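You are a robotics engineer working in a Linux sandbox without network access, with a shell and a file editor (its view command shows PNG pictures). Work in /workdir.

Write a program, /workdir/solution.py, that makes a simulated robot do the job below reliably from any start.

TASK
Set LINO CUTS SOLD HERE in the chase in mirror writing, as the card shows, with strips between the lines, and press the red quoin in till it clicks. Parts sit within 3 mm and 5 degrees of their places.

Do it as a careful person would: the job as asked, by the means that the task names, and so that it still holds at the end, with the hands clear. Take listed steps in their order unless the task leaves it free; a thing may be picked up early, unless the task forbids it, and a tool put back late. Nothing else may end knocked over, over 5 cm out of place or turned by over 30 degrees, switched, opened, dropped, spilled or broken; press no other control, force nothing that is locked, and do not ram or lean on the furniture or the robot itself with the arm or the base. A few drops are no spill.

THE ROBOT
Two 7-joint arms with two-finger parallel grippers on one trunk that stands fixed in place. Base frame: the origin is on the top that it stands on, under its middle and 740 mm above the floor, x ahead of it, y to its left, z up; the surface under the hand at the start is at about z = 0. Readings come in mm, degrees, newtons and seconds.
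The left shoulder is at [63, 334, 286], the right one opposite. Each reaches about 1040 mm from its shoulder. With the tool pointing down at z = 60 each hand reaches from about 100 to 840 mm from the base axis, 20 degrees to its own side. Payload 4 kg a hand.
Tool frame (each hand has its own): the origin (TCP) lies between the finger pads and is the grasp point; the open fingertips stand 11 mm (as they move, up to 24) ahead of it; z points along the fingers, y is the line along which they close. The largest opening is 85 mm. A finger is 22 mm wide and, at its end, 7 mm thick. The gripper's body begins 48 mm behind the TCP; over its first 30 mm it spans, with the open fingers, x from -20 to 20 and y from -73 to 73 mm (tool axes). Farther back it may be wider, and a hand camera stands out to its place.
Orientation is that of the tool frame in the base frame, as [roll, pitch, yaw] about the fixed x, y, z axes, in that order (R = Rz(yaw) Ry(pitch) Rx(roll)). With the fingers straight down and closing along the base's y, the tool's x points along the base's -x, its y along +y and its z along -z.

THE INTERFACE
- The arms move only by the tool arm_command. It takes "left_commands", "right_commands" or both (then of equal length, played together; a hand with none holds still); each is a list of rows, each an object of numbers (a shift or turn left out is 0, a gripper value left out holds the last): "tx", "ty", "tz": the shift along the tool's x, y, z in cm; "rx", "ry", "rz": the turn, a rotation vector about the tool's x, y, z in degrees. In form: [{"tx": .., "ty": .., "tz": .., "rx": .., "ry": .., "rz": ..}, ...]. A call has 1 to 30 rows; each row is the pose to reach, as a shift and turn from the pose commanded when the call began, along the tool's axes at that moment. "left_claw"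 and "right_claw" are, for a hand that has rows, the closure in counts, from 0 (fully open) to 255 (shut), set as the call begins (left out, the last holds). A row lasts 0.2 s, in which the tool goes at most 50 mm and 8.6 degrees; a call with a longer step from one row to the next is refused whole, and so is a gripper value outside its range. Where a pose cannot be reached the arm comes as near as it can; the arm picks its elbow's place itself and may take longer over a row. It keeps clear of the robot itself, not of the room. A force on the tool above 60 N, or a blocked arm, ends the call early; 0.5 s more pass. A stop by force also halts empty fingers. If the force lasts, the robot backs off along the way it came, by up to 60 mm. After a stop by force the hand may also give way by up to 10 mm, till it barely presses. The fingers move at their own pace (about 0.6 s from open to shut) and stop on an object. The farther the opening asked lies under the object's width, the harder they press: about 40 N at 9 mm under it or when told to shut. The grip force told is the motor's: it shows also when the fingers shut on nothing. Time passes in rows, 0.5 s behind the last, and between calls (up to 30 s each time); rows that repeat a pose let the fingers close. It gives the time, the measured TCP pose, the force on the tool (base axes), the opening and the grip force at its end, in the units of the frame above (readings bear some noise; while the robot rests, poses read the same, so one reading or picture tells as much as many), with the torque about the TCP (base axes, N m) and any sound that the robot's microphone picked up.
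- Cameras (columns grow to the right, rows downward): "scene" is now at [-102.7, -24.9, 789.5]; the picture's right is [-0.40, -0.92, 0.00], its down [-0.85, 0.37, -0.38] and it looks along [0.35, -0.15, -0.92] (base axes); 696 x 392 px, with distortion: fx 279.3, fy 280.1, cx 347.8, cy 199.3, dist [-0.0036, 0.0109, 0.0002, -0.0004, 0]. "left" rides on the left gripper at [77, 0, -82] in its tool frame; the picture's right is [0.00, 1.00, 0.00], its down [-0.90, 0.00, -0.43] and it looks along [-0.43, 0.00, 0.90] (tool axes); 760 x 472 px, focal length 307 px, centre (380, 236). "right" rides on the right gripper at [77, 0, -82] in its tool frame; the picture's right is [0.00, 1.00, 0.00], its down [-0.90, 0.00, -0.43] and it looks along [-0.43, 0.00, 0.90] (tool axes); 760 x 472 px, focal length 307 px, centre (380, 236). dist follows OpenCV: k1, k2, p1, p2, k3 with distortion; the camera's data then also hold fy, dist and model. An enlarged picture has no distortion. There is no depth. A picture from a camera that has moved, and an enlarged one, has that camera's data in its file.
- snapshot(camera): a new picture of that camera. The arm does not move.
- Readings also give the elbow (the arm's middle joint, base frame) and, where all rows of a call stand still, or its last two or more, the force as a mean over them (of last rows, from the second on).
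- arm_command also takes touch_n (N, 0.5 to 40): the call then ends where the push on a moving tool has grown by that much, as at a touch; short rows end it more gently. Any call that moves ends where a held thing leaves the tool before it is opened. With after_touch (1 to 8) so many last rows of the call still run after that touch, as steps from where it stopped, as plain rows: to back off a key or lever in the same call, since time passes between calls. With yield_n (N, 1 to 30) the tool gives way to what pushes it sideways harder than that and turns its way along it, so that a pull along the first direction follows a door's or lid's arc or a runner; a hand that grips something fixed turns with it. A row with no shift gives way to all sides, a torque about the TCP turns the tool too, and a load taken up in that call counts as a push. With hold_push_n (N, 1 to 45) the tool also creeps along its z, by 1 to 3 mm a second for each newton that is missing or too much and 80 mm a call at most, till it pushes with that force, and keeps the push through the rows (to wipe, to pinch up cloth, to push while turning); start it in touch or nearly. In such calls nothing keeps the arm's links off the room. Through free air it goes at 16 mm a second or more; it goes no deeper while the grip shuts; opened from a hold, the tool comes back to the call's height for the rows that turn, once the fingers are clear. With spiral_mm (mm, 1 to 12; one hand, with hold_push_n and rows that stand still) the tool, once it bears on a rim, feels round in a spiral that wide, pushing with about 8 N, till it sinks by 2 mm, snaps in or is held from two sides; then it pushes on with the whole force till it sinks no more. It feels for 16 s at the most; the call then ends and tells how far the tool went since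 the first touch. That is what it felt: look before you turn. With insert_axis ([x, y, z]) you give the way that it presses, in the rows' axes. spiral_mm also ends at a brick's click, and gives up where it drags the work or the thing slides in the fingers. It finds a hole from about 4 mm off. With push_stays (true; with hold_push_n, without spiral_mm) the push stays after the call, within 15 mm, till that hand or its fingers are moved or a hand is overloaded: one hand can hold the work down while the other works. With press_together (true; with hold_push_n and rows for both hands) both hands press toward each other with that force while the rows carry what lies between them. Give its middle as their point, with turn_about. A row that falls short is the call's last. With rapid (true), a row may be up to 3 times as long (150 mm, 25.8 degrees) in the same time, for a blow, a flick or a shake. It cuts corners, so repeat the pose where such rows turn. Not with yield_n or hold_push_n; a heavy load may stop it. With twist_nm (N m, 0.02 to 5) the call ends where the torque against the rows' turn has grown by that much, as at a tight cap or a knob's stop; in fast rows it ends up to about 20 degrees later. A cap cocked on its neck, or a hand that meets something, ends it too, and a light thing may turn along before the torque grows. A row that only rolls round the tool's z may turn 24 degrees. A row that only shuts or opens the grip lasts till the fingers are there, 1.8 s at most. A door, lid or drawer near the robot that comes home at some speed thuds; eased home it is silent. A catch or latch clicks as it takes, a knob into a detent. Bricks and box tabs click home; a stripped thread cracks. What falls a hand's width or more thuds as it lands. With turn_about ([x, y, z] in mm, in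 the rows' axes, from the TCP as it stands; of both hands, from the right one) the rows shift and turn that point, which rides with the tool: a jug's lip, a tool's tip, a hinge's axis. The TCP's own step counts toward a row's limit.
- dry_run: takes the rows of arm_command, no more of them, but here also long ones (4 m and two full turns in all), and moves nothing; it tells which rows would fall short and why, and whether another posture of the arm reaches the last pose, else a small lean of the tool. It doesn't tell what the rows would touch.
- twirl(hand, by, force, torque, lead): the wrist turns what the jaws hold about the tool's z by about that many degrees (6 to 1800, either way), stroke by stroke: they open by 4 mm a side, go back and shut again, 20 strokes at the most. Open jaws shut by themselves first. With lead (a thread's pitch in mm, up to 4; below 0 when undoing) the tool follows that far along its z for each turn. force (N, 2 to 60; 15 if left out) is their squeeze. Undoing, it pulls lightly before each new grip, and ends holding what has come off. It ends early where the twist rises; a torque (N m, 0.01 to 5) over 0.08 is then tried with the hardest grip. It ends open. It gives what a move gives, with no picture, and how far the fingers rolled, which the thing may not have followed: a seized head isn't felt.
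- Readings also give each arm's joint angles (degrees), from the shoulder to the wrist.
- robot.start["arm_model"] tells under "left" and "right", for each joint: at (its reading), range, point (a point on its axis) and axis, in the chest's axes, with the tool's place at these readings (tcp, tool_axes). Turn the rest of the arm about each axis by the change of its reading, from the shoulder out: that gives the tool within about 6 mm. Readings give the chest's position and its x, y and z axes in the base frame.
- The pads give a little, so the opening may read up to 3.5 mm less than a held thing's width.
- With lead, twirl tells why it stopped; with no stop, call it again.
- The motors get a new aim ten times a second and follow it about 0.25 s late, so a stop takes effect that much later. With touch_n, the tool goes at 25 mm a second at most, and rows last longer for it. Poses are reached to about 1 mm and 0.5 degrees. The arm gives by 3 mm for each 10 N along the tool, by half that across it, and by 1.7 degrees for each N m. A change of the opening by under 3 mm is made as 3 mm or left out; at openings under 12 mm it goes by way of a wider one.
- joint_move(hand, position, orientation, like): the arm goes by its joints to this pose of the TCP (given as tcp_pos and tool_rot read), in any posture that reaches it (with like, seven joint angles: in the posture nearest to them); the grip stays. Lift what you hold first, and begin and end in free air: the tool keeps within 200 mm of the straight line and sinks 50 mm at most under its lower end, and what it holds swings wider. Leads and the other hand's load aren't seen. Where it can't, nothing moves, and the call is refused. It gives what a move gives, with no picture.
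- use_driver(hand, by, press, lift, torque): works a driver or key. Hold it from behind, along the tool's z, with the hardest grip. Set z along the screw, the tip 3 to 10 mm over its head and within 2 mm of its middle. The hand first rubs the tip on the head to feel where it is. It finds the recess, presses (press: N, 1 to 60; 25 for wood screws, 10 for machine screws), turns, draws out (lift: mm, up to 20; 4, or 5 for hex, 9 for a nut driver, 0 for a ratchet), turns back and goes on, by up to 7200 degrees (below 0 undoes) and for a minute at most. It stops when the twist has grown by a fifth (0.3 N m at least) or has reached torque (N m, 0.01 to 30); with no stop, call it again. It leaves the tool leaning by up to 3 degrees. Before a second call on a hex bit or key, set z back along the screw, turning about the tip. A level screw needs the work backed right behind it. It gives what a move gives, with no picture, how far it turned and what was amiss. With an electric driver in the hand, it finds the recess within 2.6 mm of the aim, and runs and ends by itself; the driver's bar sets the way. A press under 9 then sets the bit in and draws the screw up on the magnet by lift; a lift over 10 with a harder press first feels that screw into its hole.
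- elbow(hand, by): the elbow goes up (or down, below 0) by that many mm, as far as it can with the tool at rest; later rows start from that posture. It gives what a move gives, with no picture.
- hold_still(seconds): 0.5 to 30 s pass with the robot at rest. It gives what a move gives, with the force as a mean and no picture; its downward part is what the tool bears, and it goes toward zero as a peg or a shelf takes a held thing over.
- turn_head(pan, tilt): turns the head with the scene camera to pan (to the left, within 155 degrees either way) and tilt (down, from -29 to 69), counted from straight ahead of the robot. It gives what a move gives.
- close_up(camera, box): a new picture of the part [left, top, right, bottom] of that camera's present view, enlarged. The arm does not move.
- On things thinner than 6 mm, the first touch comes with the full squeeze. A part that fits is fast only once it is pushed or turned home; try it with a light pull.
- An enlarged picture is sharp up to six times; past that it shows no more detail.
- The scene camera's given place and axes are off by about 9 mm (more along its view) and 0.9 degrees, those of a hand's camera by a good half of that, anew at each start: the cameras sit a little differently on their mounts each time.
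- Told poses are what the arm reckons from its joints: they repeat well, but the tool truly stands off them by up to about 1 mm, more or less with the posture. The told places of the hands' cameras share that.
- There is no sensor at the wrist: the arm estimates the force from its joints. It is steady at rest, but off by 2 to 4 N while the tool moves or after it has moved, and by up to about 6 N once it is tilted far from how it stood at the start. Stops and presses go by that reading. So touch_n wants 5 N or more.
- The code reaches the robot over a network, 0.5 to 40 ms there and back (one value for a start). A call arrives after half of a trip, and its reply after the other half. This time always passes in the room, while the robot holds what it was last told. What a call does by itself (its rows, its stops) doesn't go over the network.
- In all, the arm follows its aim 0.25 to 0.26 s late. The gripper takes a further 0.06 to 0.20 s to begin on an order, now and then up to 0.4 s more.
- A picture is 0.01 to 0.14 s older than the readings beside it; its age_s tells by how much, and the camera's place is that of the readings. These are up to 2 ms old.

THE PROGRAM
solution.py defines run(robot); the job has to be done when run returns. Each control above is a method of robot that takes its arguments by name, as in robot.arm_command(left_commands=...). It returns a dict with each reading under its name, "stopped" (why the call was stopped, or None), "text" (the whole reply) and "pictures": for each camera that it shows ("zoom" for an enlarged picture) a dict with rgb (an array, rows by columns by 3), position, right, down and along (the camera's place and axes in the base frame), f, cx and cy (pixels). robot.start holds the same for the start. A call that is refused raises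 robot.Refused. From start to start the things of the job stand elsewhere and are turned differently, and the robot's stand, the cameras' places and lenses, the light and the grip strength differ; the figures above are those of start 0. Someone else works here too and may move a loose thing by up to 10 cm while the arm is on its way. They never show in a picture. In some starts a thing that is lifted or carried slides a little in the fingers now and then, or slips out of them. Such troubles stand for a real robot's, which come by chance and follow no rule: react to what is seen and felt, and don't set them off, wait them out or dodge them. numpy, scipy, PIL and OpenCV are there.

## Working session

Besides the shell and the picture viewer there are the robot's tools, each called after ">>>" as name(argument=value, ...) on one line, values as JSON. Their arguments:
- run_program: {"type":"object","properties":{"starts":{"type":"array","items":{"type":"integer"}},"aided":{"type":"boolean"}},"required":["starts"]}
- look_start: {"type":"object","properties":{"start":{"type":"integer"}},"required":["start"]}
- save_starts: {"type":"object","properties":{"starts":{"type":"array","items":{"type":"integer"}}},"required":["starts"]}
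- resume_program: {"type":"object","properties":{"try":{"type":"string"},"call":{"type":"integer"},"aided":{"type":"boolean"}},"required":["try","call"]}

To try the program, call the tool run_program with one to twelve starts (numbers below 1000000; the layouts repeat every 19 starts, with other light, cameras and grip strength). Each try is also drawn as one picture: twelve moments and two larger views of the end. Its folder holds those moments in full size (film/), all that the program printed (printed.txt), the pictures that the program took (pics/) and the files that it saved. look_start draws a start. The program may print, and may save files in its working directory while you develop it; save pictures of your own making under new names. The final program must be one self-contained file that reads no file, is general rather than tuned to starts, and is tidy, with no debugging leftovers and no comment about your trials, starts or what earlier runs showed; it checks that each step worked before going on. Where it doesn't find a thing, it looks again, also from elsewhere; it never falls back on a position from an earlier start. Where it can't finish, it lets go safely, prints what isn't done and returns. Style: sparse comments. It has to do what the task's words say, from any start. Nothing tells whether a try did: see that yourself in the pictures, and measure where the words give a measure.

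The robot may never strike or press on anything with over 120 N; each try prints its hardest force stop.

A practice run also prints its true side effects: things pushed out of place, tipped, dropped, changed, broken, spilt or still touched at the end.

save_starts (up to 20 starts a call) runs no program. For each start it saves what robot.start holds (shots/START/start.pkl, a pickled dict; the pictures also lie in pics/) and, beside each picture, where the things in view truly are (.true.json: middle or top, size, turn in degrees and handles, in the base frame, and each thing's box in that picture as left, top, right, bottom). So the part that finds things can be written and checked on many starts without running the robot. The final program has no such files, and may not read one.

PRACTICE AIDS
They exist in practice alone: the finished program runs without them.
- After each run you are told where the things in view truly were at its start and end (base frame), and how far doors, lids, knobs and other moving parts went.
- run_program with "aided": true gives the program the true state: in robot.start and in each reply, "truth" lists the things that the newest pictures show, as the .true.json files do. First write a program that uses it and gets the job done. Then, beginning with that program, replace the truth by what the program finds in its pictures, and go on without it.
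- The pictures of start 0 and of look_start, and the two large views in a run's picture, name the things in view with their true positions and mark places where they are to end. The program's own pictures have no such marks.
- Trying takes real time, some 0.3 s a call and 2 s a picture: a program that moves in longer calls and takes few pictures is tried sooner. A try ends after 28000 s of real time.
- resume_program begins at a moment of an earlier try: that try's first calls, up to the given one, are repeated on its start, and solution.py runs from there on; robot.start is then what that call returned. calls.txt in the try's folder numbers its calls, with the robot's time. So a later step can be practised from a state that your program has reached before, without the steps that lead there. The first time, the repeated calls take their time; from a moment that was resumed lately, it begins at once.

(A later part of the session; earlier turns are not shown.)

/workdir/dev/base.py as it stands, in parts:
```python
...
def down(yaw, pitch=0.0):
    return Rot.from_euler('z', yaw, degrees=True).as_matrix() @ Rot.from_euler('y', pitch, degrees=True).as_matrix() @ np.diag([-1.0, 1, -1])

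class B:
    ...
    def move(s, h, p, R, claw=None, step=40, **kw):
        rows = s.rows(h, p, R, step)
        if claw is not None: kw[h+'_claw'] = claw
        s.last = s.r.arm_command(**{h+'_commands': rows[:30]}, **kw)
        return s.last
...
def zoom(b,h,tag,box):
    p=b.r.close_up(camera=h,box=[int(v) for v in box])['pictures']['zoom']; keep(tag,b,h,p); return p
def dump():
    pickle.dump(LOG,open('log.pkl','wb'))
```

View /workdir/pics/a.png

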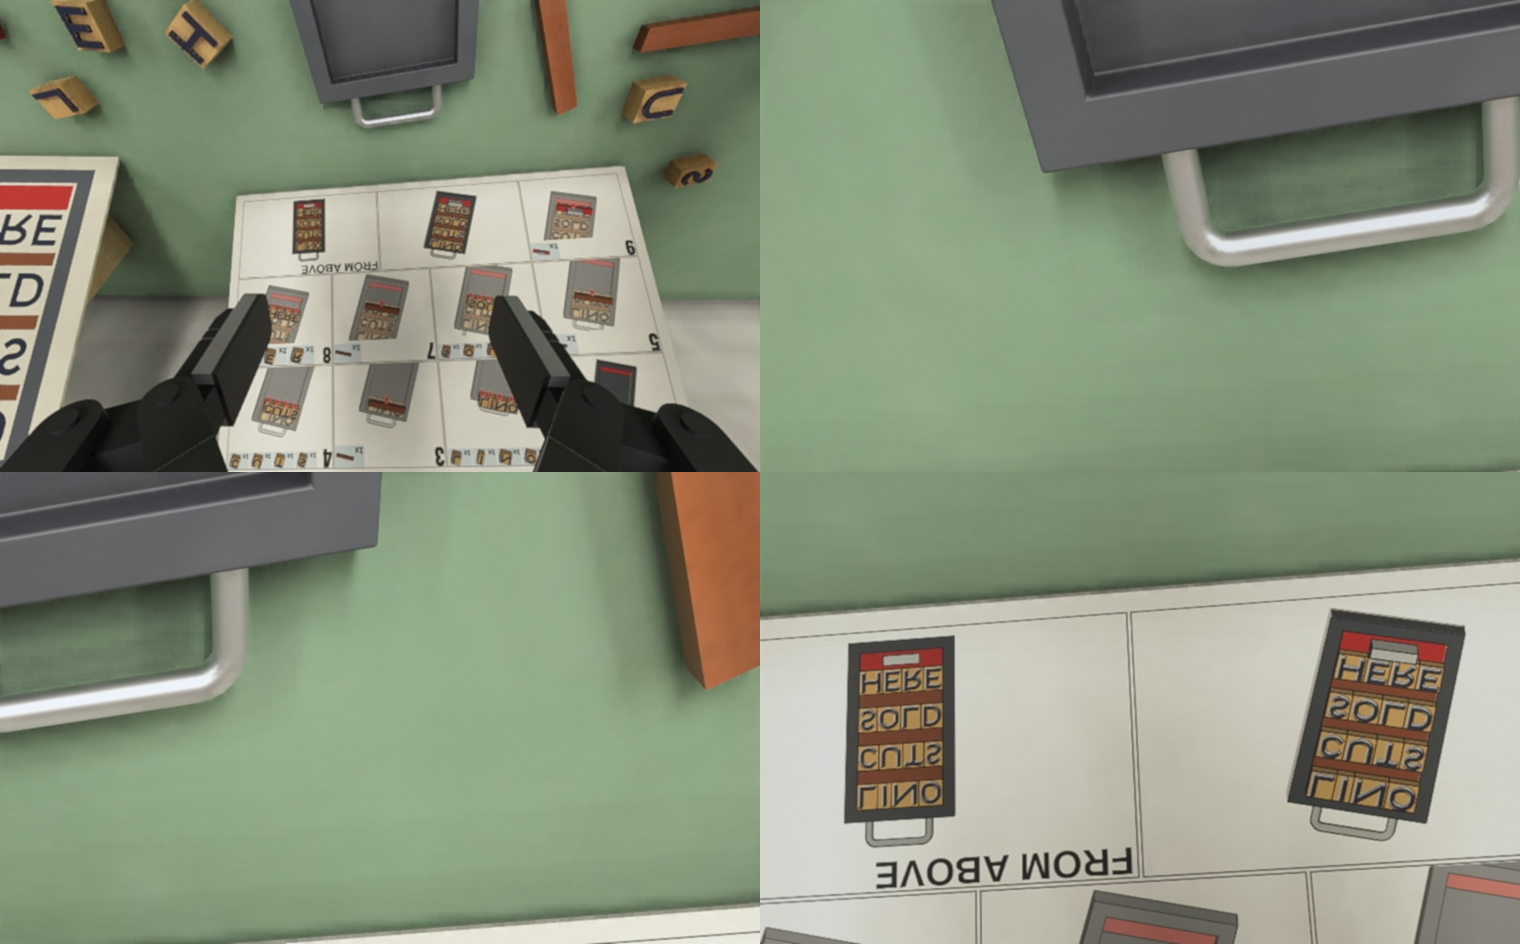

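View /workdir/pics/b.png

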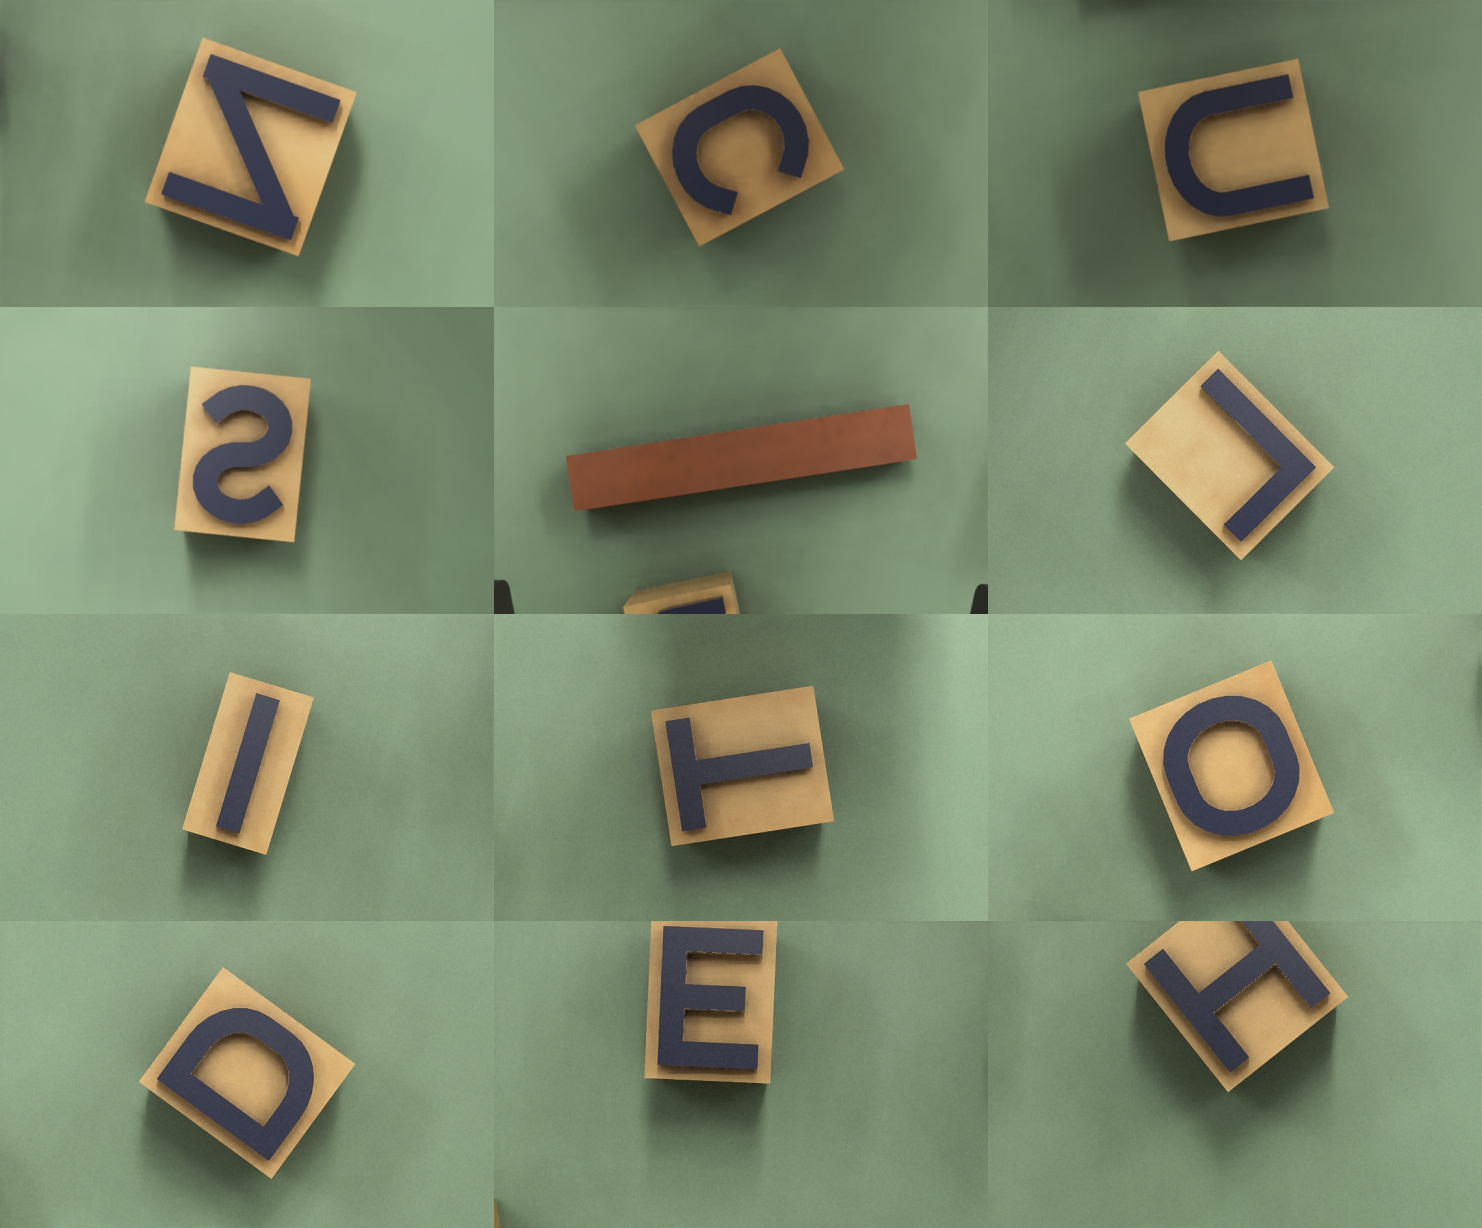

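View /workdir/pics/c.png

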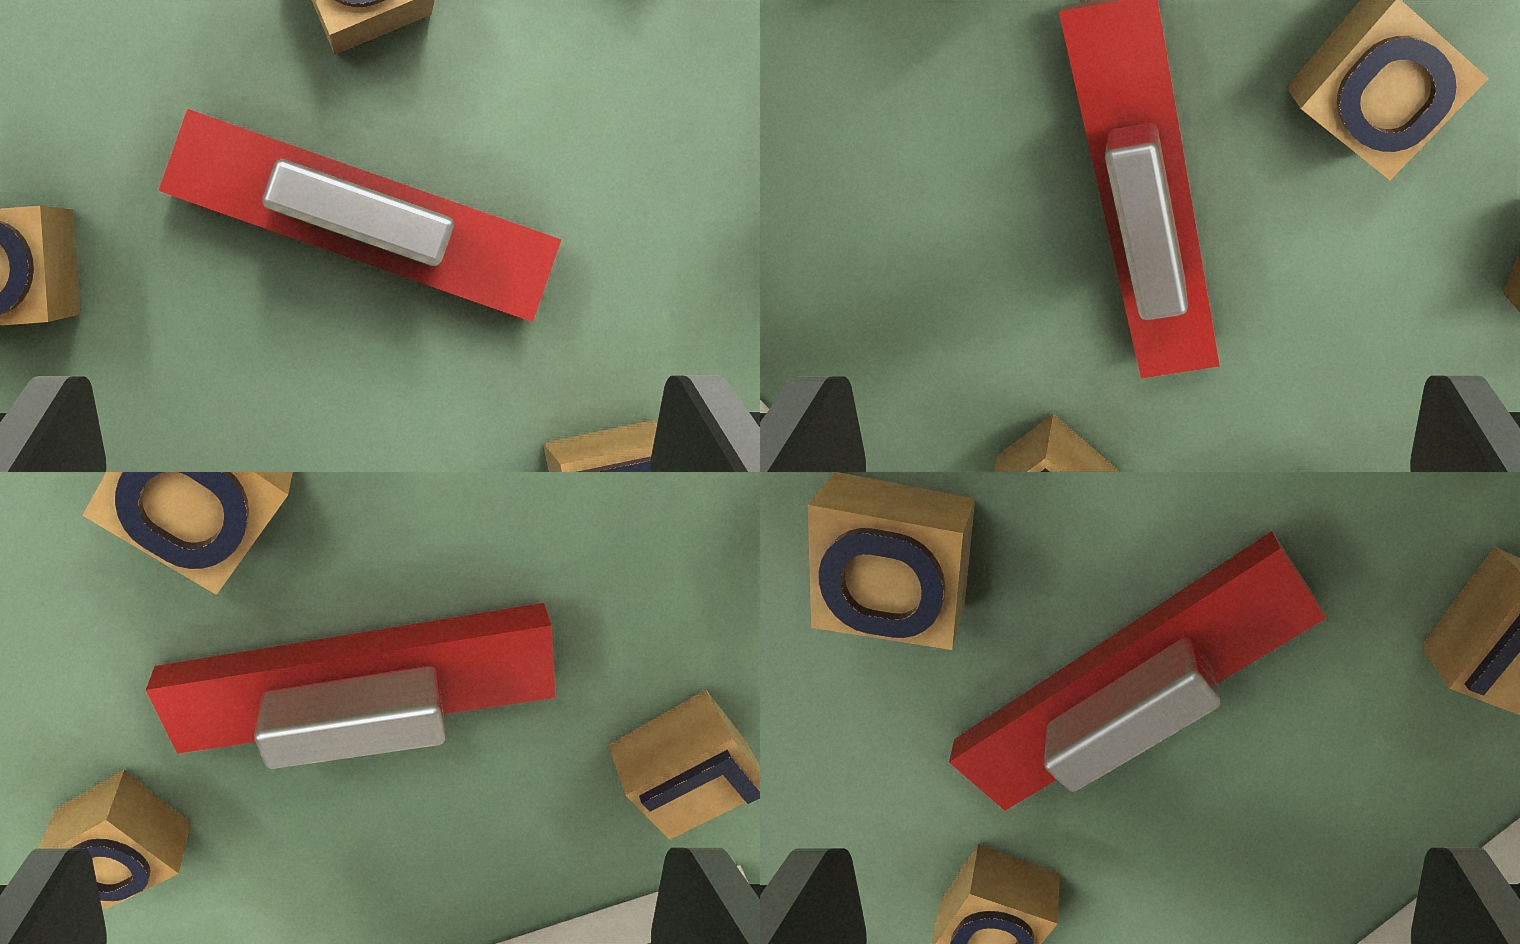

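View /workdir/pics/d.png

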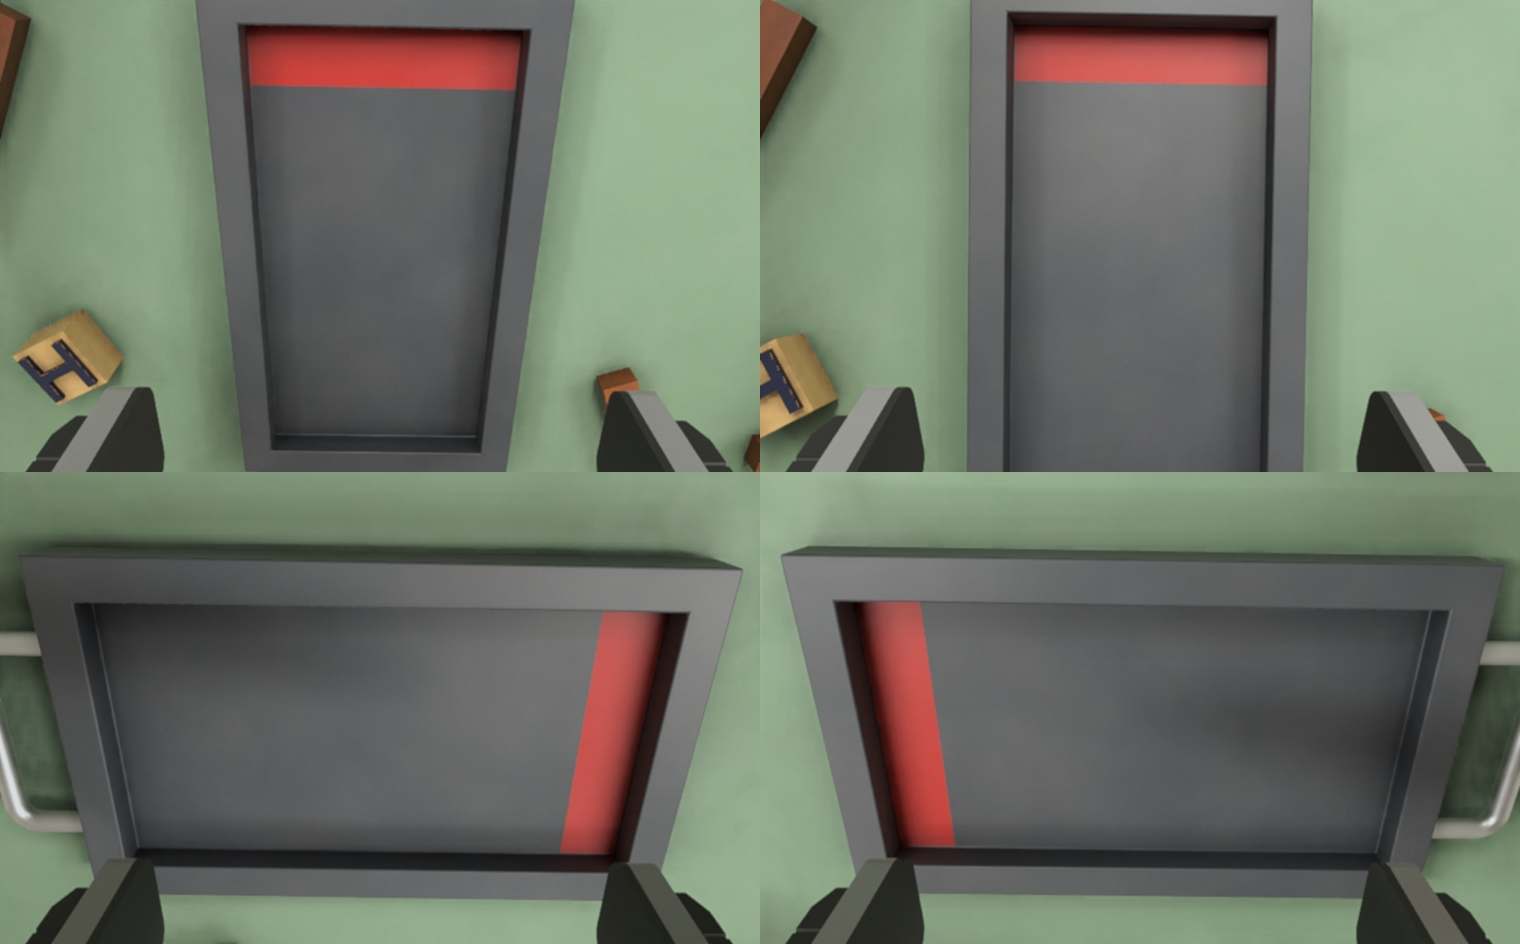

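```bash
cd /workdir; cat > dev/fit0.py <<'EOF'
import pickle,cv2,numpy as np,sys
from scipy.spatial.transform import Rotation as Rot
from scipy.optimize import least_squares
from scipy.ndimage import map_coordinates, gaussian_filter1d
L=pickle.load(open('/workdir/runs/004_start6/log.pkl','rb'))
def cam(l,c):
    p=l['pic']; A=np.array([p['right'],p['down'],p['along']]).T
    return np.array(p['position'])+A@c[:3], A@Rot.from_rotvec(np.radians(c[3:6])).as_matrix(), p['f']*(1+c[6]/100), p['cx']-.5,p['cy']-.5
def proj(C,P):
    d=(P-C[0])@C[1]; return d[:,:2]/d[:,2:]*C[2]+C[3:5]
def search(ch,uv,n,r,sig=1.0):
    t=np.arange(-r-3,r+3.01,.5); tg=np.c_[-n[:,1],n[:,0]]
    prof=0
    for k in(-2,-1,0,1,2):
        q=uv[:,None]+t[None,:,None]*n[:,None]+k*tg[:,None]
        prof=prof+map_coordinates(ch,[q[...,1],q[...,0]],order=1,mode='nearest')/5
    g=gaussian_filter1d(prof,2*sig,axis=1,order=1)[:,5:-5]*2; t=t[5:-5]
    i=np.clip(g.argmax(1),1,len(t)-2); a=np.arange(len(i))
    den=g[a,i-1]-2*g[a,i]+g[a,i+1]; off=np.clip(.5*(g[a,i-1]-g[a,i+1])/np.minimum(den,-1e-6),-1,1)
    return t[i]+off*.5,g[a,i]
if __name__=='__main__':
  V=[l for l in L if l['tag'] in('chase','chasez')]
  for l in V:
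    im=l['pic']['rgb'].astype(np.float32); l['g']=im[...,1]-(im[...,0]+im[...,2])/2; l['y']=im.mean(2); l['w']=im[...,0]-(im[...,1]+im[...,2])/2
  # cam7, x,y,yaw,ztop, ow,ol,iw,il,zfloor,red,zbot
  x=np.r_[np.zeros(7),309,123,10,18,64.5,109.5,50.5,95.5,4,-73.5,0]
  def pts(x,spec):
    cx,cy,yaw,zt,ow,ol,iw,il,zf,red,zb=x[7:]
    kind,side,s=spec.T; kind=kind.astype(int); side=side.astype(int)
    hl=np.choose(kind,[ol,ol,il,il,-red]); hw=np.choose(kind,[ow,ow,iw,iw,iw]); z=np.choose(kind,[zt,zb,zt,zf,zf])
    nx=np.array([1,-1,0,0])[side]; ny=np.array([0,0,1,-1])[side]
    X=nx*hl+abs(ny)*s*hl; Y=ny*hw+abs(nx)*s*hw
    R=Rot.from_euler('z',yaw,degrees=True).as_matrix()
    return np.c_[X,Y,z]@R.T+[cx,cy,0], np.c_[nx,ny,0*nx]@R.T
  spec=np.array([(k,sd,s) for k in range(5) for sd in range(4) for s in np.linspace(-.9,.9,40) if k<4 or sd==1])
  for it,r in enumerate([14,8,4,3,2,2]):
    M=[]
    for l in V:
        C=cam(l,x[:7]); P,N=pts(x,spec); uv=proj(C,P); T=np.c_[-N[:,1],N[:,0],N[:,2]]
        tg=proj(C,P+T)-uv; tg/=np.linalg.norm(tg,axis=1)[:,None]; n=np.c_[tg[:,1],-tg[:,0]]; n*=np.sign(((proj(C,P+N)-uv)*n).sum(1))[:,None]
        face=((C[0]-P)*N).sum(1)>0; k=spec[:,0]
        ok=(uv[:,0]>8)&(uv[:,0]<752)&(uv[:,1]>8)&(uv[:,1]<464)&((uv[:,1]-C[4])/C[2]<.16)
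        for kk,sel,ch,sg in[(0,~face,'g',1),(1,face&(it>2),'g',1),(2,~face&(it>1),'y',1),(4,face|~face,'w',1),(3,~face&(it>2)&(spec[:,1]==1),'w',-1)]:
            m=ok&(k==kk)&sel
            if m.sum()==0: continue
            d,s=search(sg*l[ch],uv[m],n[m],r*C[2]/306); g=s>2
            M.append((l,spec[m][g],(uv[m]+d[:,None]*n[m])[g],n[m][g],kk))
    def res(x,split=False):
        out=[((proj(cam(l,x[:7]),pts(x,sp)[0])-q)*n).sum(1)*306/l['pic']['f'] for l,sp,q,n,kk in M]
        if split: return out
        return np.concatenate(out+[(x[11:]-x0[11:])*(10 if it<3 else .01),[x[6]*(10 if it<3 else .01)],(x[11:12]-64.5)*10])
    if it==0: x0=x.copy()
    x=least_squares(res,x,loss='cauchy',f_scale=.3 if it>1 else 2).x
    print(np.round(x,2),np.median(abs(res(x))))
  for (l,sp,q,n,kk),r in zip(M,res(x,True)):
    if l['tag']=='chasez' and len(r): print(kk,[(sd,round(float(np.median(r[sp[:,1]==sd])),2)) for sd in range(4) if (sp[:,1]==sd).any()],end='; ')
EOF
python3 dev/fit0.py
```

```text
[-5.4000e-01 -1.7000e-01 -4.3000e-01 -4.5000e-01  1.8000e-01 -6.4000e-01
 -1.0000e-01  3.1025e+02  1.2329e+02  9.7800e+00  1.7530e+01  6.4310e+01
  1.0959e+02  5.0500e+01  9.5500e+01  6.6500e+00 -7.3490e+01  0.0000e+00] 0.12136761493566248
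[-5.2000e-01 -2.0000e-01 -4.7000e-01 -4.6000e-01  1.7000e-01 -6.2000e-01
 -1.0000e-01  3.1026e+02  1.2327e+02  9.7500e+00  1.7510e+01  6.4310e+01
  1.0960e+02  5.0500e+01  9.5500e+01  6.6500e+00 -7.3490e+01  0.0000e+00] 0.1165805918485571
[-4.7000e-01 -9.6000e-01 -6.0000e-02 -6.1000e-01  1.6000e-01 -6.8000e-01
 -1.0000e-02  3.0990e+02  1.2323e+02  9.8000e+00  1.7120e+01  6.4190e+01
  1.0918e+02  5.0640e+01  9.5810e+01  5.9900e+00 -7.3140e+01  0.0000e+00] 0.1115175093121291
[-3.8000e-01  6.6000e-01 -3.1700e+00 -3.2000e-01  1.5000e-01 -6.6000e-01
 -2.0200e+00  3.1008e+02  1.2328e+02  9.7600e+00  2.0090e+01  6.5510e+01
  1.1174e+02  5.1690e+01  9.7670e+01  6.8800e+00 -7.5370e+01  1.2800e+00] 0.16431686284039038
[-3.8000e-01  6.7000e-01 -3.1800e+00 -3.1000e-01  1.5000e-01 -6.6000e-01
 -2.0300e+00  3.1008e+02  1.2329e+02  9.7600e+00  2.0110e+01  6.5510e+01
  1.1174e+02  5.1690e+01  9.7660e+01  6.8900e+00 -7.5370e+01  1.3000e+00] 0.16278581124424973
[-3.8000e-01  6.7000e-01 -3.1900e+00 -3.1000e-01  1.5000e-01 -6.6000e-01
 -2.0300e+00  3.1008e+02  1.2329e+02  9.7600e+00  2.0110e+01  6.5510e+01
  1.1174e+02  5.1690e+01  9.7660e+01  6.9000e+00 -7.5370e+01  1.3000e+00] 0.16247245613327124
0 [(2, -0.01), (3, -0.09)]; 2 [(2, -0.07), (3, -0.03)]; 4 [(1, 0.4)]; 0 [(2, 0.08), (3, -0.32)]; 2 [(1, -0.4), (2, -0.01), (3, -0.24)]; 4 [(1, 0.09)]; 3 [(1, 0.5)]; 0 [(0, -0.14), (1, 0.13)]; 2 [(0, 0.12), (1, -0.8)]; 4 [(1, -0.5)]; 3 [(1, -0.03)]; 0 [(0, -0.17), (1, 0.14)]; 1 [(2, -0.17)]; 2 [(0, -0.03), (1, -0.65)]; 4 [(1, -0.25)]; 3 [(1, 0.1)]; 0 [(0, -0.28), (1, 0.04), (2, -0.31)]; 2 [(0, 0.05), (1, -0.51), (2, -0.24)]; 4 [(1, -0.07)]; 3 [(1, 0.33)]; 0 [(2, 0.18), (3, 0.05)]; 2 [(2, 0.03), (3, -0.01)]; 0 [(2, -0.05), (3, 0.04)]; 2 [(2, -0.07), (3, 0.2)]; 4 [(1, -0.01)]; 
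```

```bash
cd /workdir; sed -e 's/^    x=least_squares.*/    free=np.ones(18,bool); free[11]=False; free[6]=FREEF\n    def rr(v):\n        y=x.copy(); y[free]=v; return res(y)\n    x[free]=least_squares(rr,x[free],loss="cauchy",f_scale=.3 if it>1 else 2).x/' -e 's/^import pickle/FREEF=len(__import__("sys").argv)>1\nimport pickle/' -e 's/^L=pickle/np.set_printoptions(suppress=True,linewidth=200)\nL=pickle/' dev/fit0.py > dev/fit1.py; python3 dev/fit1.py | head -6 | tail -1;  python3 dev/fit1.py f| head -6 | tail -1
python3 - <<'EOF'
import pickle,numpy as np,cv2
from scipy.spatial.transform import Rotation as Rot
np.set_printoptions(suppress=True,linewidth=200,precision=2)
L=pickle.load(open('/workdir/runs/004_start6/log.pkl','rb'))
for l in L[4:18:2]+L[34:42]:
    p=l['pic'];R=Rot.from_euler('xyz',l['rot'],degrees=True).as_matrix()
    A=np.array([p['right'],p['down'],p['along']]).T
    print(l['hand'],R.T@(p['position']-np.array(l['pos'])),Rot.from_matrix(R.T@A).as_euler('xyz',degrees=True),l['gap'])
ims=[cv2.resize(l['pic']['rgb'][250:,170:590,::-1],None,fx=.9,fy=.9) for l in L[34:42]]
cv2.imwrite('pics/a.png',np.vstack([np.hstack(ims[:4]),np.hstack(ims[4:])]))
EOF
```

```text
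[ -0.22  -1.49  -2.95  -0.72   0.1   -0.62   0.   309.93 123.25   9.72  18.74  64.5  109.79  50.88  96.23   4.83 -74.41  -0.3 ] 0.12998947395667046
[ -0.26  -1.24  -2.58  -0.68   0.12  -0.65  -0.29 309.95 123.26   9.75  18.97  64.5  109.87  50.89  96.25   5.17 -74.41  -0.28] 0.1331864165973753
left [ 76.69   0.1  -81.87] [-25.52   0.    89.99] 85.2
left [ 77.1    0.07 -81.52] [-25.6    0.01  89.98] 85.2
left [ 77.02   0.14 -81.9 ] [-25.54  -0.07  89.94] 85.2
left [ 76.75  -0.28 -81.93] [-25.49   0.03  89.94] 85.2
left [ 76.83  -0.52 -81.88] [-25.45   0.06  89.85] 85.2
left [ 76.43  -0.04 -81.47] [-25.45  -0.04  89.91] 85.2
left [ 77.39  -0.15 -81.34] [-25.6   -0.01  89.9 ] 85.2
right [ 75.74  -0.44 -81.27] [-25.57  -0.01  89.96] 85.2
right [ 75.64  -0.78 -81.47] [-25.59  -0.02  89.95] 65.2
right [ 75.66  -0.74 -81.44] [-25.6   -0.03  89.97] 52.0
right [ 75.73  -0.74 -81.3 ] [-25.62   0.04  89.97] 42.0
right [ 75.76  -0.78 -81.24] [-25.6    0.04  89.96] 32.0
right [ 75.77  -1.03 -81.37] [-25.61   0.06  89.95] 22.0
right [ 75.45  -0.64 -81.03] [-25.58   0.04  89.99] 11.2
right [ 75.83  -0.74 -81.2 ] [-25.62   0.05  89.96] 0.0
```

View /workdir/pics/a.png

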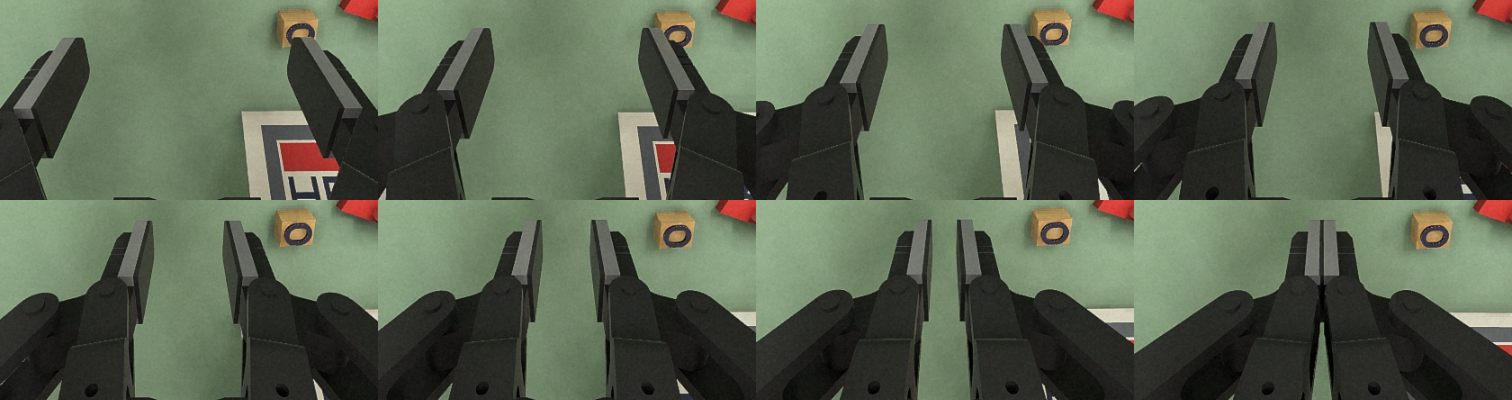

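```bash
cd /workdir; cat dev/base.py > solution.py; cat >> solution.py <<'EOF'
def run(robot):
    b = B(robot); h='right'
    def cmd(tag,rows,**kw):
        b.last=robot.arm_command(right_commands=rows,**kw); r=b.last
        print(tag,r['clock'],r[h+'_tcp_pos'],r[h+'_tool_rot'],r[h+'_contact_force'],r[h+'_finger_gap'],r['stopped'])
    def z(tag): zoom(b,h,tag,[320,150,450,230])
    b.move(h,[300,-207,80],down(0)); z('a')
    for i in range(4): cmd('zero',[{}]); z('zero')
    for i in range(2): b.last=robot.hold_still(seconds=1); print(b.last[h+'_tcp_pos']); z('hold')
    for i in range(4): cmd('y.5',[{'ty':.05}]); z('y.5')
    for i in range(4): cmd('y2',[{'ty':.2*(-1)**i}]); z('y2')
    for i in range(4): cmd('loop',[{'tz':-3},{'tz':-3,'tx':3},{}]); z('loop')
    for i in range(4): cmd('loop+',[{'tz':-3},{'tz':-3,'tx':3},{},{},{}]); z('loop+')
    b.move(h,[250,-400,60],down(0))
    for claw in (0,100,130,165,210,255):
        b.move(h,[250,-400,30 if claw else 20],down(0),claw); cmd('w',[{},{},{}])
        cmd('touch%d'%claw,[{'tz':.1*k} for k in range(1,16)],touch_n=6)
        b.last=robot.hold_still(seconds=.5); print('   ',b.last[h+'_tcp_pos'],b.last[h+'_contact_force'])
        cmd('up',[{'tz':-.1}]);cmd('up',[{'tz':-.1}]);cmd('up',[{'tz':-1}])
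    print(b.last['text'])
    dump()
EOF
```

```text
(no output)
```

>>> run_program(starts=[6])

```text
start 6: the program ran to its end; ended at 78 s after 89 calls; force stops 0; side effects: none; picture: runs/005_start6/film.png
truly, at the start (base frame, mm): type chase middle [326.0, 126.0, 9.0], turned -80.0 degrees; letter l block middle [199.0, -295.0, 12.0], turned 135.0 degrees; letter i block middle [146.0, -92.0, 12.0], turned -107.0 degrees; letter n block middle [381.0, 481.0, 12.0], turned 161.0 degrees; letter o block middle [297.0, -207.0, 12.0], turned 112.0 degrees; spacing strip middle [392.0, 270.0, 6.0], turned -150.0 degrees; letter c block middle [277.0, 374.0, 12.0], turned -151.0 degrees; letter u block middle [424.0, 365.0, 12.0], turned 12.0 degrees; letter t block middle [134.0, -15.0, 12.0], turned -172.0 degrees; letter s block middle [496.0, 450.0, 12.0], turned 18.0 degrees; spacing strip middle [373.0, 379.0, 6.0], turned -81.0 degrees; letter s block middle [197.0, 299.0, 12.0], turned -95.0 degrees; letter o block middle [372.0, -298.0, 12.0], turned 4.0 degrees; letter l block middle [429.0, -142.0, 12.0], turned -169.0 degrees; letter d block middle [269.0, -136.0, 12.0], turned -37.0 degrees; spacing strip middle [284.0, -44.0, 6.0], turned -17.0 degrees
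truly, at the end (base frame, mm): type chase middle [326.0, 126.0, 9.0], turned -80.0 degrees; letter l block middle [199.0, -295.0, 12.0], turned 135.0 degrees; letter i block middle [146.0, -92.0, 12.0], turned -107.0 degrees; letter n block middle [381.0, 481.0, 12.0], turned 161.0 degrees; letter o block middle [229.0, -196.0, 12.0], turned 109.0 degrees; spacing strip middle [392.0, 270.0, 6.0], turned -150.0 degrees; letter c block middle [277.0, 374.0, 12.0], turned -151.0 degrees; letter u block middle [424.0, 365.0, 12.0], turned 12.0 degrees; letter t block middle [134.0, -15.0, 12.0], turned -172.0 degrees; letter s block middle [496.0, 450.0, 12.0], turned 18.0 degrees; spacing strip middle [373.0, 379.0, 6.0], turned -81.0 degrees; letter s block middle [197.0, 299.0, 12.0], turned -95.0 degrees; letter o block middle [372.0, -298.0, 12.0], turned 4.0 degrees; letter l block middle [429.0, -142.0, 12.0], turned -169.0 degrees; letter d block middle [269.0, -136.0, 12.0], turned -37.0 degrees; spacing strip middle [284.0, -44.0, 6.0], turned -17.0 degrees
2.4 None
touch130 50.8 [284.3, -294.4, 57.9] [-179.9, -0.7, -179.9] [-1.2, 0.2, 1.0] 42.4 None
    [284.5, -294.4, 58.0] [-1.2, 0.2, 1.0]
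up 52.6 [284.8, -294.6, 58.9] [-179.9, -0.6, -179.9] [-0.9, -0.2, 0.5] 42.4 None
up 53.3 [284.6, -294.7, 59.9] [-179.8, -0.6, -179.9] [-0.6, 0.0, -0.6] 42.4 None
up 54.1 [284.0, -294.4, 69.7] [179.6, -0.6, -179.9] [0.7, 0.7, 0.3] 42.4 None
w 56.1 [282.7, -303.6, 66.2] [179.6, -0.7, -179.9] [-0.1, 0.8, 1.5] 30.4 None
touch165 58.7 [284.3, -303.1, 58.3] [179.6, -0.7, -179.9] [-0.9, -0.5, 0.6] 30.4 None
    [284.5, -303.1, 58.4] [-0.8, -0.5, 0.6]
up 60.4 [284.6, -303.2, 59.3] [179.6, -0.6, -179.9] [-0.1, -0.7, 0.4] 30.4 None
up 61.2 [284.5, -303.4, 60.3] [179.6, -0.6, -179.9] [-0.1, -0.7, 0.4] 30.4 None
up 61.9 [285.5, -303.7, 70.4] [179.6, -0.6, -179.9] [-1.2, -1.4, 2.1] 30.4 None
w 63.9 [281.9, -314.6, 66.8] [179.6, -0.7, -179.8] [-0.5, -0.8, 1.9] 15.2 None
touch210 66.2 [284.1, -314.3, 58.9] [179.6, -0.7, -179.9] [-1.2, -1.5, 0.6] 15.2 None
    [284.2, -314.3, 59.0] [-1.2, -1.5, 0.7]
up 68.0 [284.5, -314.4, 60.1] [179.6, -0.6, -179.9] [-1.0, -1.1, 0.6] 15.2 None
up 68.7 [284.6, -314.3, 61.0] [179.6, -0.6, -179.9] [-1.0, -1.0, 0.7] 15.2 None
up 69.6 [284.4, -314.2, 71.0] [179.6, -0.6, -179.8] [-2.5, -0.7, 1.3] 15.2 None
w 72.1 [281.1, -326.0, 66.0] [179.7, -1.1, -179.8] [-0.6, 0.0, 1.4] 0.0 None
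touch255 74.4 [283.3, -325.4, 58.9] [179.7, -1.1, -179.8] [-1.4, -0.8, 1.0] 0.0 None
    [283.4, -325.4, 59.0] [-1.5, -0.8, 1.0]
up 76.2 [283.6, -325.6, 59.8] [179.7, -1.1, -179.8] [-0.9, -1.0, 0.5] 0.0 None
up 76.9 [283.6, -325.5, 60.9] [179.7, -1.1, -179.8] [-1.5, -0.9, 0.8] 0.0 None
up 77.7 [283.2, -325.5, 70.7] [179.6, -1.1, -179.8] [0.5, 0.4, 1.9] 0.0 None
clock: 77.7
left_tcp_pos: [456.6, 54.6, 239.3]
left_tool_rot: [-180.0, 0.0, -180.0]
left_contact_force: [0.0, 0.0, 0.1]
left_torque: [0.05, -0.01, -0.09]
left_finger_gap: 85.2
left_gripper_force: 0.1
left_joint angles: [22.8, 28.2, -18.6, 83.7, 9.3, 69.6, 137.5]
left_elbow: [244.0, 259.0, 658.2]
right_tcp_pos: [283.2, -325.5, 70.7]
right_tool_rot: [179.6, -1.1, -179.8]
right_contact_force: [0.5, 0.4, 1.9]
right_torque: [-0.06, 0.07, -0.19]
right_finger_gap: 0.0
right_gripper_force: 27.4
right_joint angles: [5.7, 19.5, 6.7, 144.4, -8.7, 17.4, -170.9]
right_elbow: [201.1, -321.2, 681.9]
right joints allow a turn about the tool's z of: [40.0, -360.0]
chest position: [-0.0, 0.0, 285.8]
chest axes: [[1.0, 0.0, 0.0], [0.0, 1.0, 0.0], [0.0, 0.0, 1.0]]
head pan, tilt: [11.2, 58.6]
```

```bash
cd /workdir/runs/005_start6; head -34 printed.txt | cut -c1-130; python3 - <<'EOF'
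import pickle,numpy as np,cv2
np.set_printoptions(suppress=True,linewidth=200,precision=2)
L=pickle.load(open('log.pkl','rb'))
cv2.imwrite('/workdir/pics/a.png',np.hstack([cv2.resize(L[i]['pic']['rgb'][:,:,::-1],None,fx=.4,fy=.4) for i in(0,3,10,20)]))
def pr(p,P):
    d=P-p['position']; return np.array([d@p['right'],d@p['down']])/(d@p['along'])*p['f']
for l in L:
    im=l['pic']['rgb'].astype(np.float32); print(l['tag'],l['pos'],l['pic']['position'],l['q'])
EOF
```

```text
zero 3.3 [300.1, -207.0, 80.1] [-180.0, 0.1, -179.9] [-0.8, -1.0, 1.1] 85.2 None
zero 4.1 [300.1, -207.1, 80.1] [-180.0, 0.1, -179.9] [-0.8, -1.1, 1.1] 85.2 None
zero 4.9 [300.1, -207.1, 80.1] [-180.0, 0.1, -179.9] [-0.8, -1.1, 1.1] 85.2 None
zero 5.6 [300.1, -207.1, 80.1] [-180.0, 0.1, -179.9] [-0.7, -1.1, 1.1] 85.2 None
[300.1, -207.1, 80.1]
[300.1, -207.1, 80.1]
y.5 9.6 [300.1, -207.1, 80.1] [-180.0, 0.1, -179.9] [-0.7, -1.1, 1.1] 85.2 None
y.5 10.4 [300.1, -206.4, 80.0] [-179.9, 0.1, -179.9] [-1.2, -1.3, 1.1] 85.2 None
y.5 11.1 [300.1, -206.4, 80.0] [-180.0, 0.1, -179.9] [-1.2, -1.3, 1.1] 85.2 None
y.5 11.9 [299.6, -205.2, 80.1] [-179.9, 0.1, -179.9] [-1.3, -1.6, 1.3] 85.2 None
y2 12.7 [300.3, -203.0, 80.0] [-179.9, 0.1, -179.9] [-1.2, -1.0, 1.8] 85.2 None
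y2 13.5 [299.8, -204.8, 80.0] [-180.0, 0.1, -179.9] [-1.3, -0.8, 1.4] 85.2 None
y2 14.3 [299.3, -203.4, 80.0] [-179.9, 0.1, -179.9] [-1.9, -0.5, 1.5] 85.2 None
y2 15.0 [300.0, -205.3, 79.6] [-180.0, 0.1, -179.9] [-1.7, 0.4, 1.0] 85.2 None
loop 16.3 [300.0, -205.1, 79.1] [-179.9, 0.0, -179.9] [-1.4, 0.7, 0.6] 85.2 None
loop 17.7 [300.0, -205.0, 79.1] [-179.9, 0.0, -179.8] [-0.2, 1.0, 0.9] 85.2 None
loop 19.0 [299.7, -205.5, 79.4] [-179.8, 0.0, -179.8] [-0.8, -1.1, 1.5] 85.2 None
loop 20.2 [299.4, -205.2, 79.3] [-179.8, 0.0, -179.9] [-1.1, 0.4, -0.1] 85.2 None
loop+ 21.8 [299.7, -205.4, 79.4] [-179.9, 0.1, -179.9] [-1.4, 1.0, 1.2] 85.2 None
loop+ 23.4 [299.8, -205.3, 79.7] [-179.9, 0.1, -179.9] [-0.2, 1.1, 1.4] 85.2 None
loop+ 25.1 [299.4, -205.3, 79.8] [-179.9, 0.1, -179.9] [-1.2, -2.1, 1.1] 85.2 None
loop+ 26.7 [299.4, -205.7, 79.6] [-179.9, 0.1, -179.9] [-0.7, -1.4, 1.9] 85.2 None
w 30.8 [282.1, -275.8, 71.6] [-179.9, 0.1, -179.9] [0.5, -0.6, 2.5] 85.2 None
touch0 34.3 [283.2, -275.9, 58.5] [-179.9, 0.1, -180.0] [0.7, -0.6, 0.6] 85.2 None
    [283.2, -275.8, 58.6] [0.7, -0.7, 0.5]
up 36.0 [283.2, -275.8, 58.6] [-179.9, 0.1, -180.0] [0.6, -0.6, 0.5] 85.2 None
up 36.8 [283.9, -275.8, 60.1] [-179.9, 0.1, -180.0] [1.0, -0.7, 0.6] 85.2 None
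up 37.5 [283.9, -275.8, 70.2] [-179.9, -0.2, -179.9] [-0.1, 0.5, 0.5] 85.2 None
w 39.5 [282.0, -285.7, 66.7] [-179.9, -0.2, -179.9] [0.2, 1.2, 0.3] 52.4 None
touch100 42.5 [283.9, -285.3, 56.9] [-179.8, -0.7, -179.9] [-0.5, -0.7, 1.2] 52.4 None
    [284.1, -285.3, 57.1] [-0.4, -0.7, 1.2]
up 44.2 [284.1, -285.1, 58.4] [-179.8, -0.6, -179.9] [0.0, -0.6, 1.1] 52.4 None
up 44.9 [284.3, -285.0, 59.3] [-179.8, -0.6, -179.9] [1.1, 0.1, 1.4] 52.4 None
up 45.7 [283.7, -285.5, 68.9] [-179.9, -0.6, -179.9] [-0.3, -0.6, 0.0] 52.4 None
a [299.6, -207.2, 79.8] [ 224.  -208.1  161.1] [69.1, 28.5, 56.3, 138.1, -45.3, 33.6, -156.1]
zero [300.1, -207.0, 80.1] [ 224.4 -208.1  161.5] [68.9, 28.4, 56.3, 138.1, -45.3, 33.7, -155.9]
zero [300.1, -207.1, 80.1] [ 224.4 -208.1  161.5] [68.9, 28.4, 56.3, 138.1, -45.3, 33.7, -155.9]
zero [300.1, -207.1, 80.1] [ 224.4 -208.1  161.4] [68.9, 28.4, 56.3, 138.1, -45.3, 33.7, -155.9]
zero [300.1, -207.1, 80.1] [ 224.4 -208.1  161.5] [68.9, 28.4, 56.3, 138.1, -45.3, 33.7, -155.9]
hold [300.1, -207.1, 80.1] [ 224.4 -208.1  161.5] [68.9, 28.4, 56.3, 138.1, -45.3, 33.7, -155.9]
hold [300.1, -207.1, 80.1] [ 224.4 -208.1  161.4] [68.9, 28.4, 56.3, 138.1, -45.3, 33.7, -155.9]
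y.5 [300.1, -207.1, 80.1] [ 224.4 -208.1  161.5] [68.9, 28.4, 56.3, 138.1, -45.3, 33.7, -155.9]
y.5 [300.1, -206.4, 80.0] [ 224.  -206.9  161.4] [69.1, 28.4, 56.3, 138.0, -45.3, 33.8, -156.1]
y.5 [300.1, -206.4, 80.0] [ 224.  -206.9  161.4] [69.1, 28.4, 56.3, 138.0, -45.3, 33.8, -156.1]
y.5 [299.6, -205.2, 80.1] [ 223.9 -206.   161.4] [69.3, 28.5, 56.3, 138.0, -45.3, 33.8, -156.3]
y2 [300.3, -203.0, 80.0] [ 224.3 -203.9  161.3] [69.6, 28.7, 56.3, 137.7, -45.4, 34.0, -156.8]
y2 [299.8, -204.8, 80.0] [ 224.3 -205.7  161.2] [69.3, 28.5, 56.2, 138.0, -45.4, 33.8, -156.3]
y2 [299.3, -203.4, 80.0] [ 223.8 -203.9  161.3] [69.7, 28.6, 56.3, 137.9, -45.4, 33.9, -156.7]
y2 [300.0, -205.3, 79.6] [ 224.3 -206.1  161. ] [69.1, 28.5, 56.2, 138.0, -45.5, 33.8, -156.2]
loop [300.0, -205.1, 79.1] [ 224.4 -205.9  160.5] [72.9, 31.4, 62.4, 138.0, -49.5, 37.2, -151.2]
loop [300.0, -205.0, 79.1] [ 224.3 -205.8  160.6] [74.4, 32.8, 65.2, 138.1, -51.3, 38.9, -148.9]
loop [299.7, -205.5, 79.4] [ 224.2 -206.3  161. ] [74.3, 32.6, 65.0, 138.1, -50.9, 38.7, -149.2]
loop [299.4, -205.2, 79.3] [ 223.8 -205.7  160.7] [74.2, 32.5, 64.6, 138.1, -50.8, 38.5, -149.5]
loop+ [299.7, -205.4, 79.4] [ 224.  -206.1  160.7] [73.9, 32.2, 64.3, 138.2, -50.8, 38.2, -149.6]
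loop+ [299.8, -205.3, 79.7] [ 224.1 -206.   161. ] [73.8, 32.0, 64.1, 138.1, -50.5, 38.1, -149.9]
loop+ [299.4, -205.3, 79.8] [ 223.7 -206.   161.1] [73.7, 31.9, 63.8, 138.2, -50.3, 37.9, -150.2]
loop+ [299.4, -205.7, 79.6] [ 223.7 -206.3  161. ] [73.5, 31.7, 63.5, 138.2, -50.2, 37.7, -150.3]
```

View /workdir/pics/a.png

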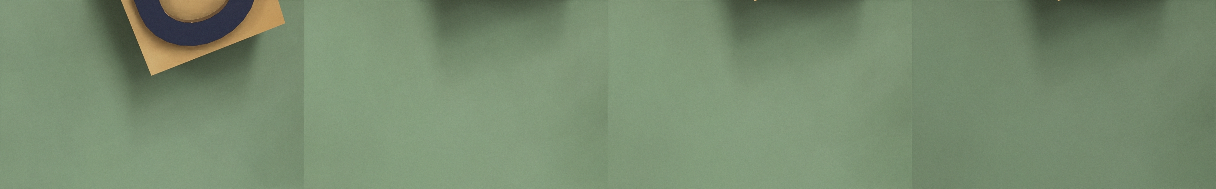

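```bash
cd /workdir; python3 -c "
import json,numpy as np
for s in range(19):
    th={}
    for c in ['scene','left','right']:
        for x in json.load(open(f'shots/{s}/pics/000_{c}.true.json'))['things']: th[(x['name'],tuple(x['centre']))]=x
    out=[]
    for x in th.values():
        p=np.array(x['centre'][:2]); dl=np.hypot(*(p-[60,330])); dr=np.hypot(*(p-[60,-330]))
        n=x['name'].split()[1]
        if n=='chase' or not(260<dl<700 or 260<dr<700) or np.hypot(*p)<170: out.append('%s(%d,%d,y%d L%d R%d)'%(n,*p,x['yaw'],dl,dr))
    print(s,' '.join(out))
"; python3 - <<'EOF'
import cv2,json,numpy as np,pickle
ims=[]
for s in (2,8,9,10,12,17,18,13):
    p=pickle.load(open(f'/workdir/shots/{s}/start.pkl','rb'))['pictures']['scene']
    X,Y=np.meshgrid(np.arange(1100,-150,-3.),np.arange(750,-750,-3.),indexing='ij')
    d=np.dstack([X,Y,0*X])-p['position']; z=d@p['along']
    im=cv2.remap(p['rgb'][:,:,::-1],(p['f']*(d@p['right'])/z+p['cx']).astype('f4'),(p['f']*(d@p['down'])/z+p['cy']).astype('f4'),cv2.INTER_CUBIC)
    for y in(330,-330):
        for r in(250,720): cv2.circle(im,(int((750-y)/3),int((1100-60)/3)),r//3,(255,0,0),1)
    cv2.putText(im,str(s),(5,25),0,.8,(0,0,255),2)
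    ims.append(cv2.resize(im,None,fx=.8,fy=.8,interpolation=cv2.INTER_AREA))
cv2.imwrite('/workdir/pics/a.png',np.vstack([np.hstack(ims[:4]),np.hstack(ims[4:])]))
EOF
```

```text
0 chase(247,-77,y-95 L447 R314) l(243,-437,y101 L788 R211) d(314,-370,y-176 L744 R257)
1 chase(323,96,y91 L352 R500) o(145,-20,y-158 L360 R321)
2 chase(507,3,y-1 L553 R557) o(892,84,y157 L867 R929) l(788,1,y15 L798 R799)
3 chase(329,-248,y-90 L637 R281) n(147,-66,y152 L405 R277) o(244,-430,y-86 L781 R209) strip(287,-353,y-163 L719 R228)
4 chase(281,-199,y-84 L573 R256) c(97,-7,y1 L339 R325) d(288,-341,y-129 L708 R228)
5 chase(326,-312,y-94 L694 R266) l(245,-458,y52 L809 R224) c(115,-32,y-60 L366 R303)
6 chase(326,126,y-80 L335 R527) c(277,374,y-151 L221 R736) t(134,-15,y-172 L352 R323)
7 chase(253,98,y-78 L301 R469) d(116,-101,y-128 L434 R235)
8 chase(300,-138,y-88 L525 R307) c(140,41,y157 L299 R379) t(189,-435,y53 L775 R166) strip(260,-358,y-76 L716 R201)
9 chase(496,29,y10 L529 R564) i(715,83,y-42 L700 R774) o(917,71,y-129 L895 R946) t(808,-107,y-39 L866 R780) s(123,48,y-132 L288 R383) d(728,-88,y61 L788 R710)
10 chase(325,84,y-95 L361 R491) c(293,440,y-94 L257 R804) u(289,345,y116 L229 R712) s(202,366,y-1 L146 R710)
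11 chase(316,-100,y-90 L500 R344) l(155,5,y-91 L338 R348) o(213,-472,y-69 L816 R208)
12 chase(501,19,y0 L539 R562) l(891,101,y2 L861 R936) o(871,-107,y-73 L921 R841) t(730,-84,y14 L787 R713)
13 chase(444,-205,y-42 L658 R403) s(276,-353,y-32 L716 R217)
14 chase(266,150,y-90 L273 R522) l(114,-24,y-99 L358 R310)
15 chase(340,-153,y-90 L558 R331) o(248,-376,y-44 L730 R193)
16 chase(321,138,y-97 L324 R535) o(315,-339,y2 L715 R255) h(234,363,y-91 L177 R714)
17 chase(500,16,y0 L540 R559) l(734,116,y24 L707 R808) i(816,-104,y167 L871 R789) t(933,-63,y95 L957 R912) d(747,-63,y-102 L791 R737)
18 chase(300,-41,y-54 L441 R375) l(304,-367,y47 L738 R246) c(80,-44,y-56 L374 R286) s(107,91,y-49 L243 R423) s(14,113,y-101 L221 R445)
```

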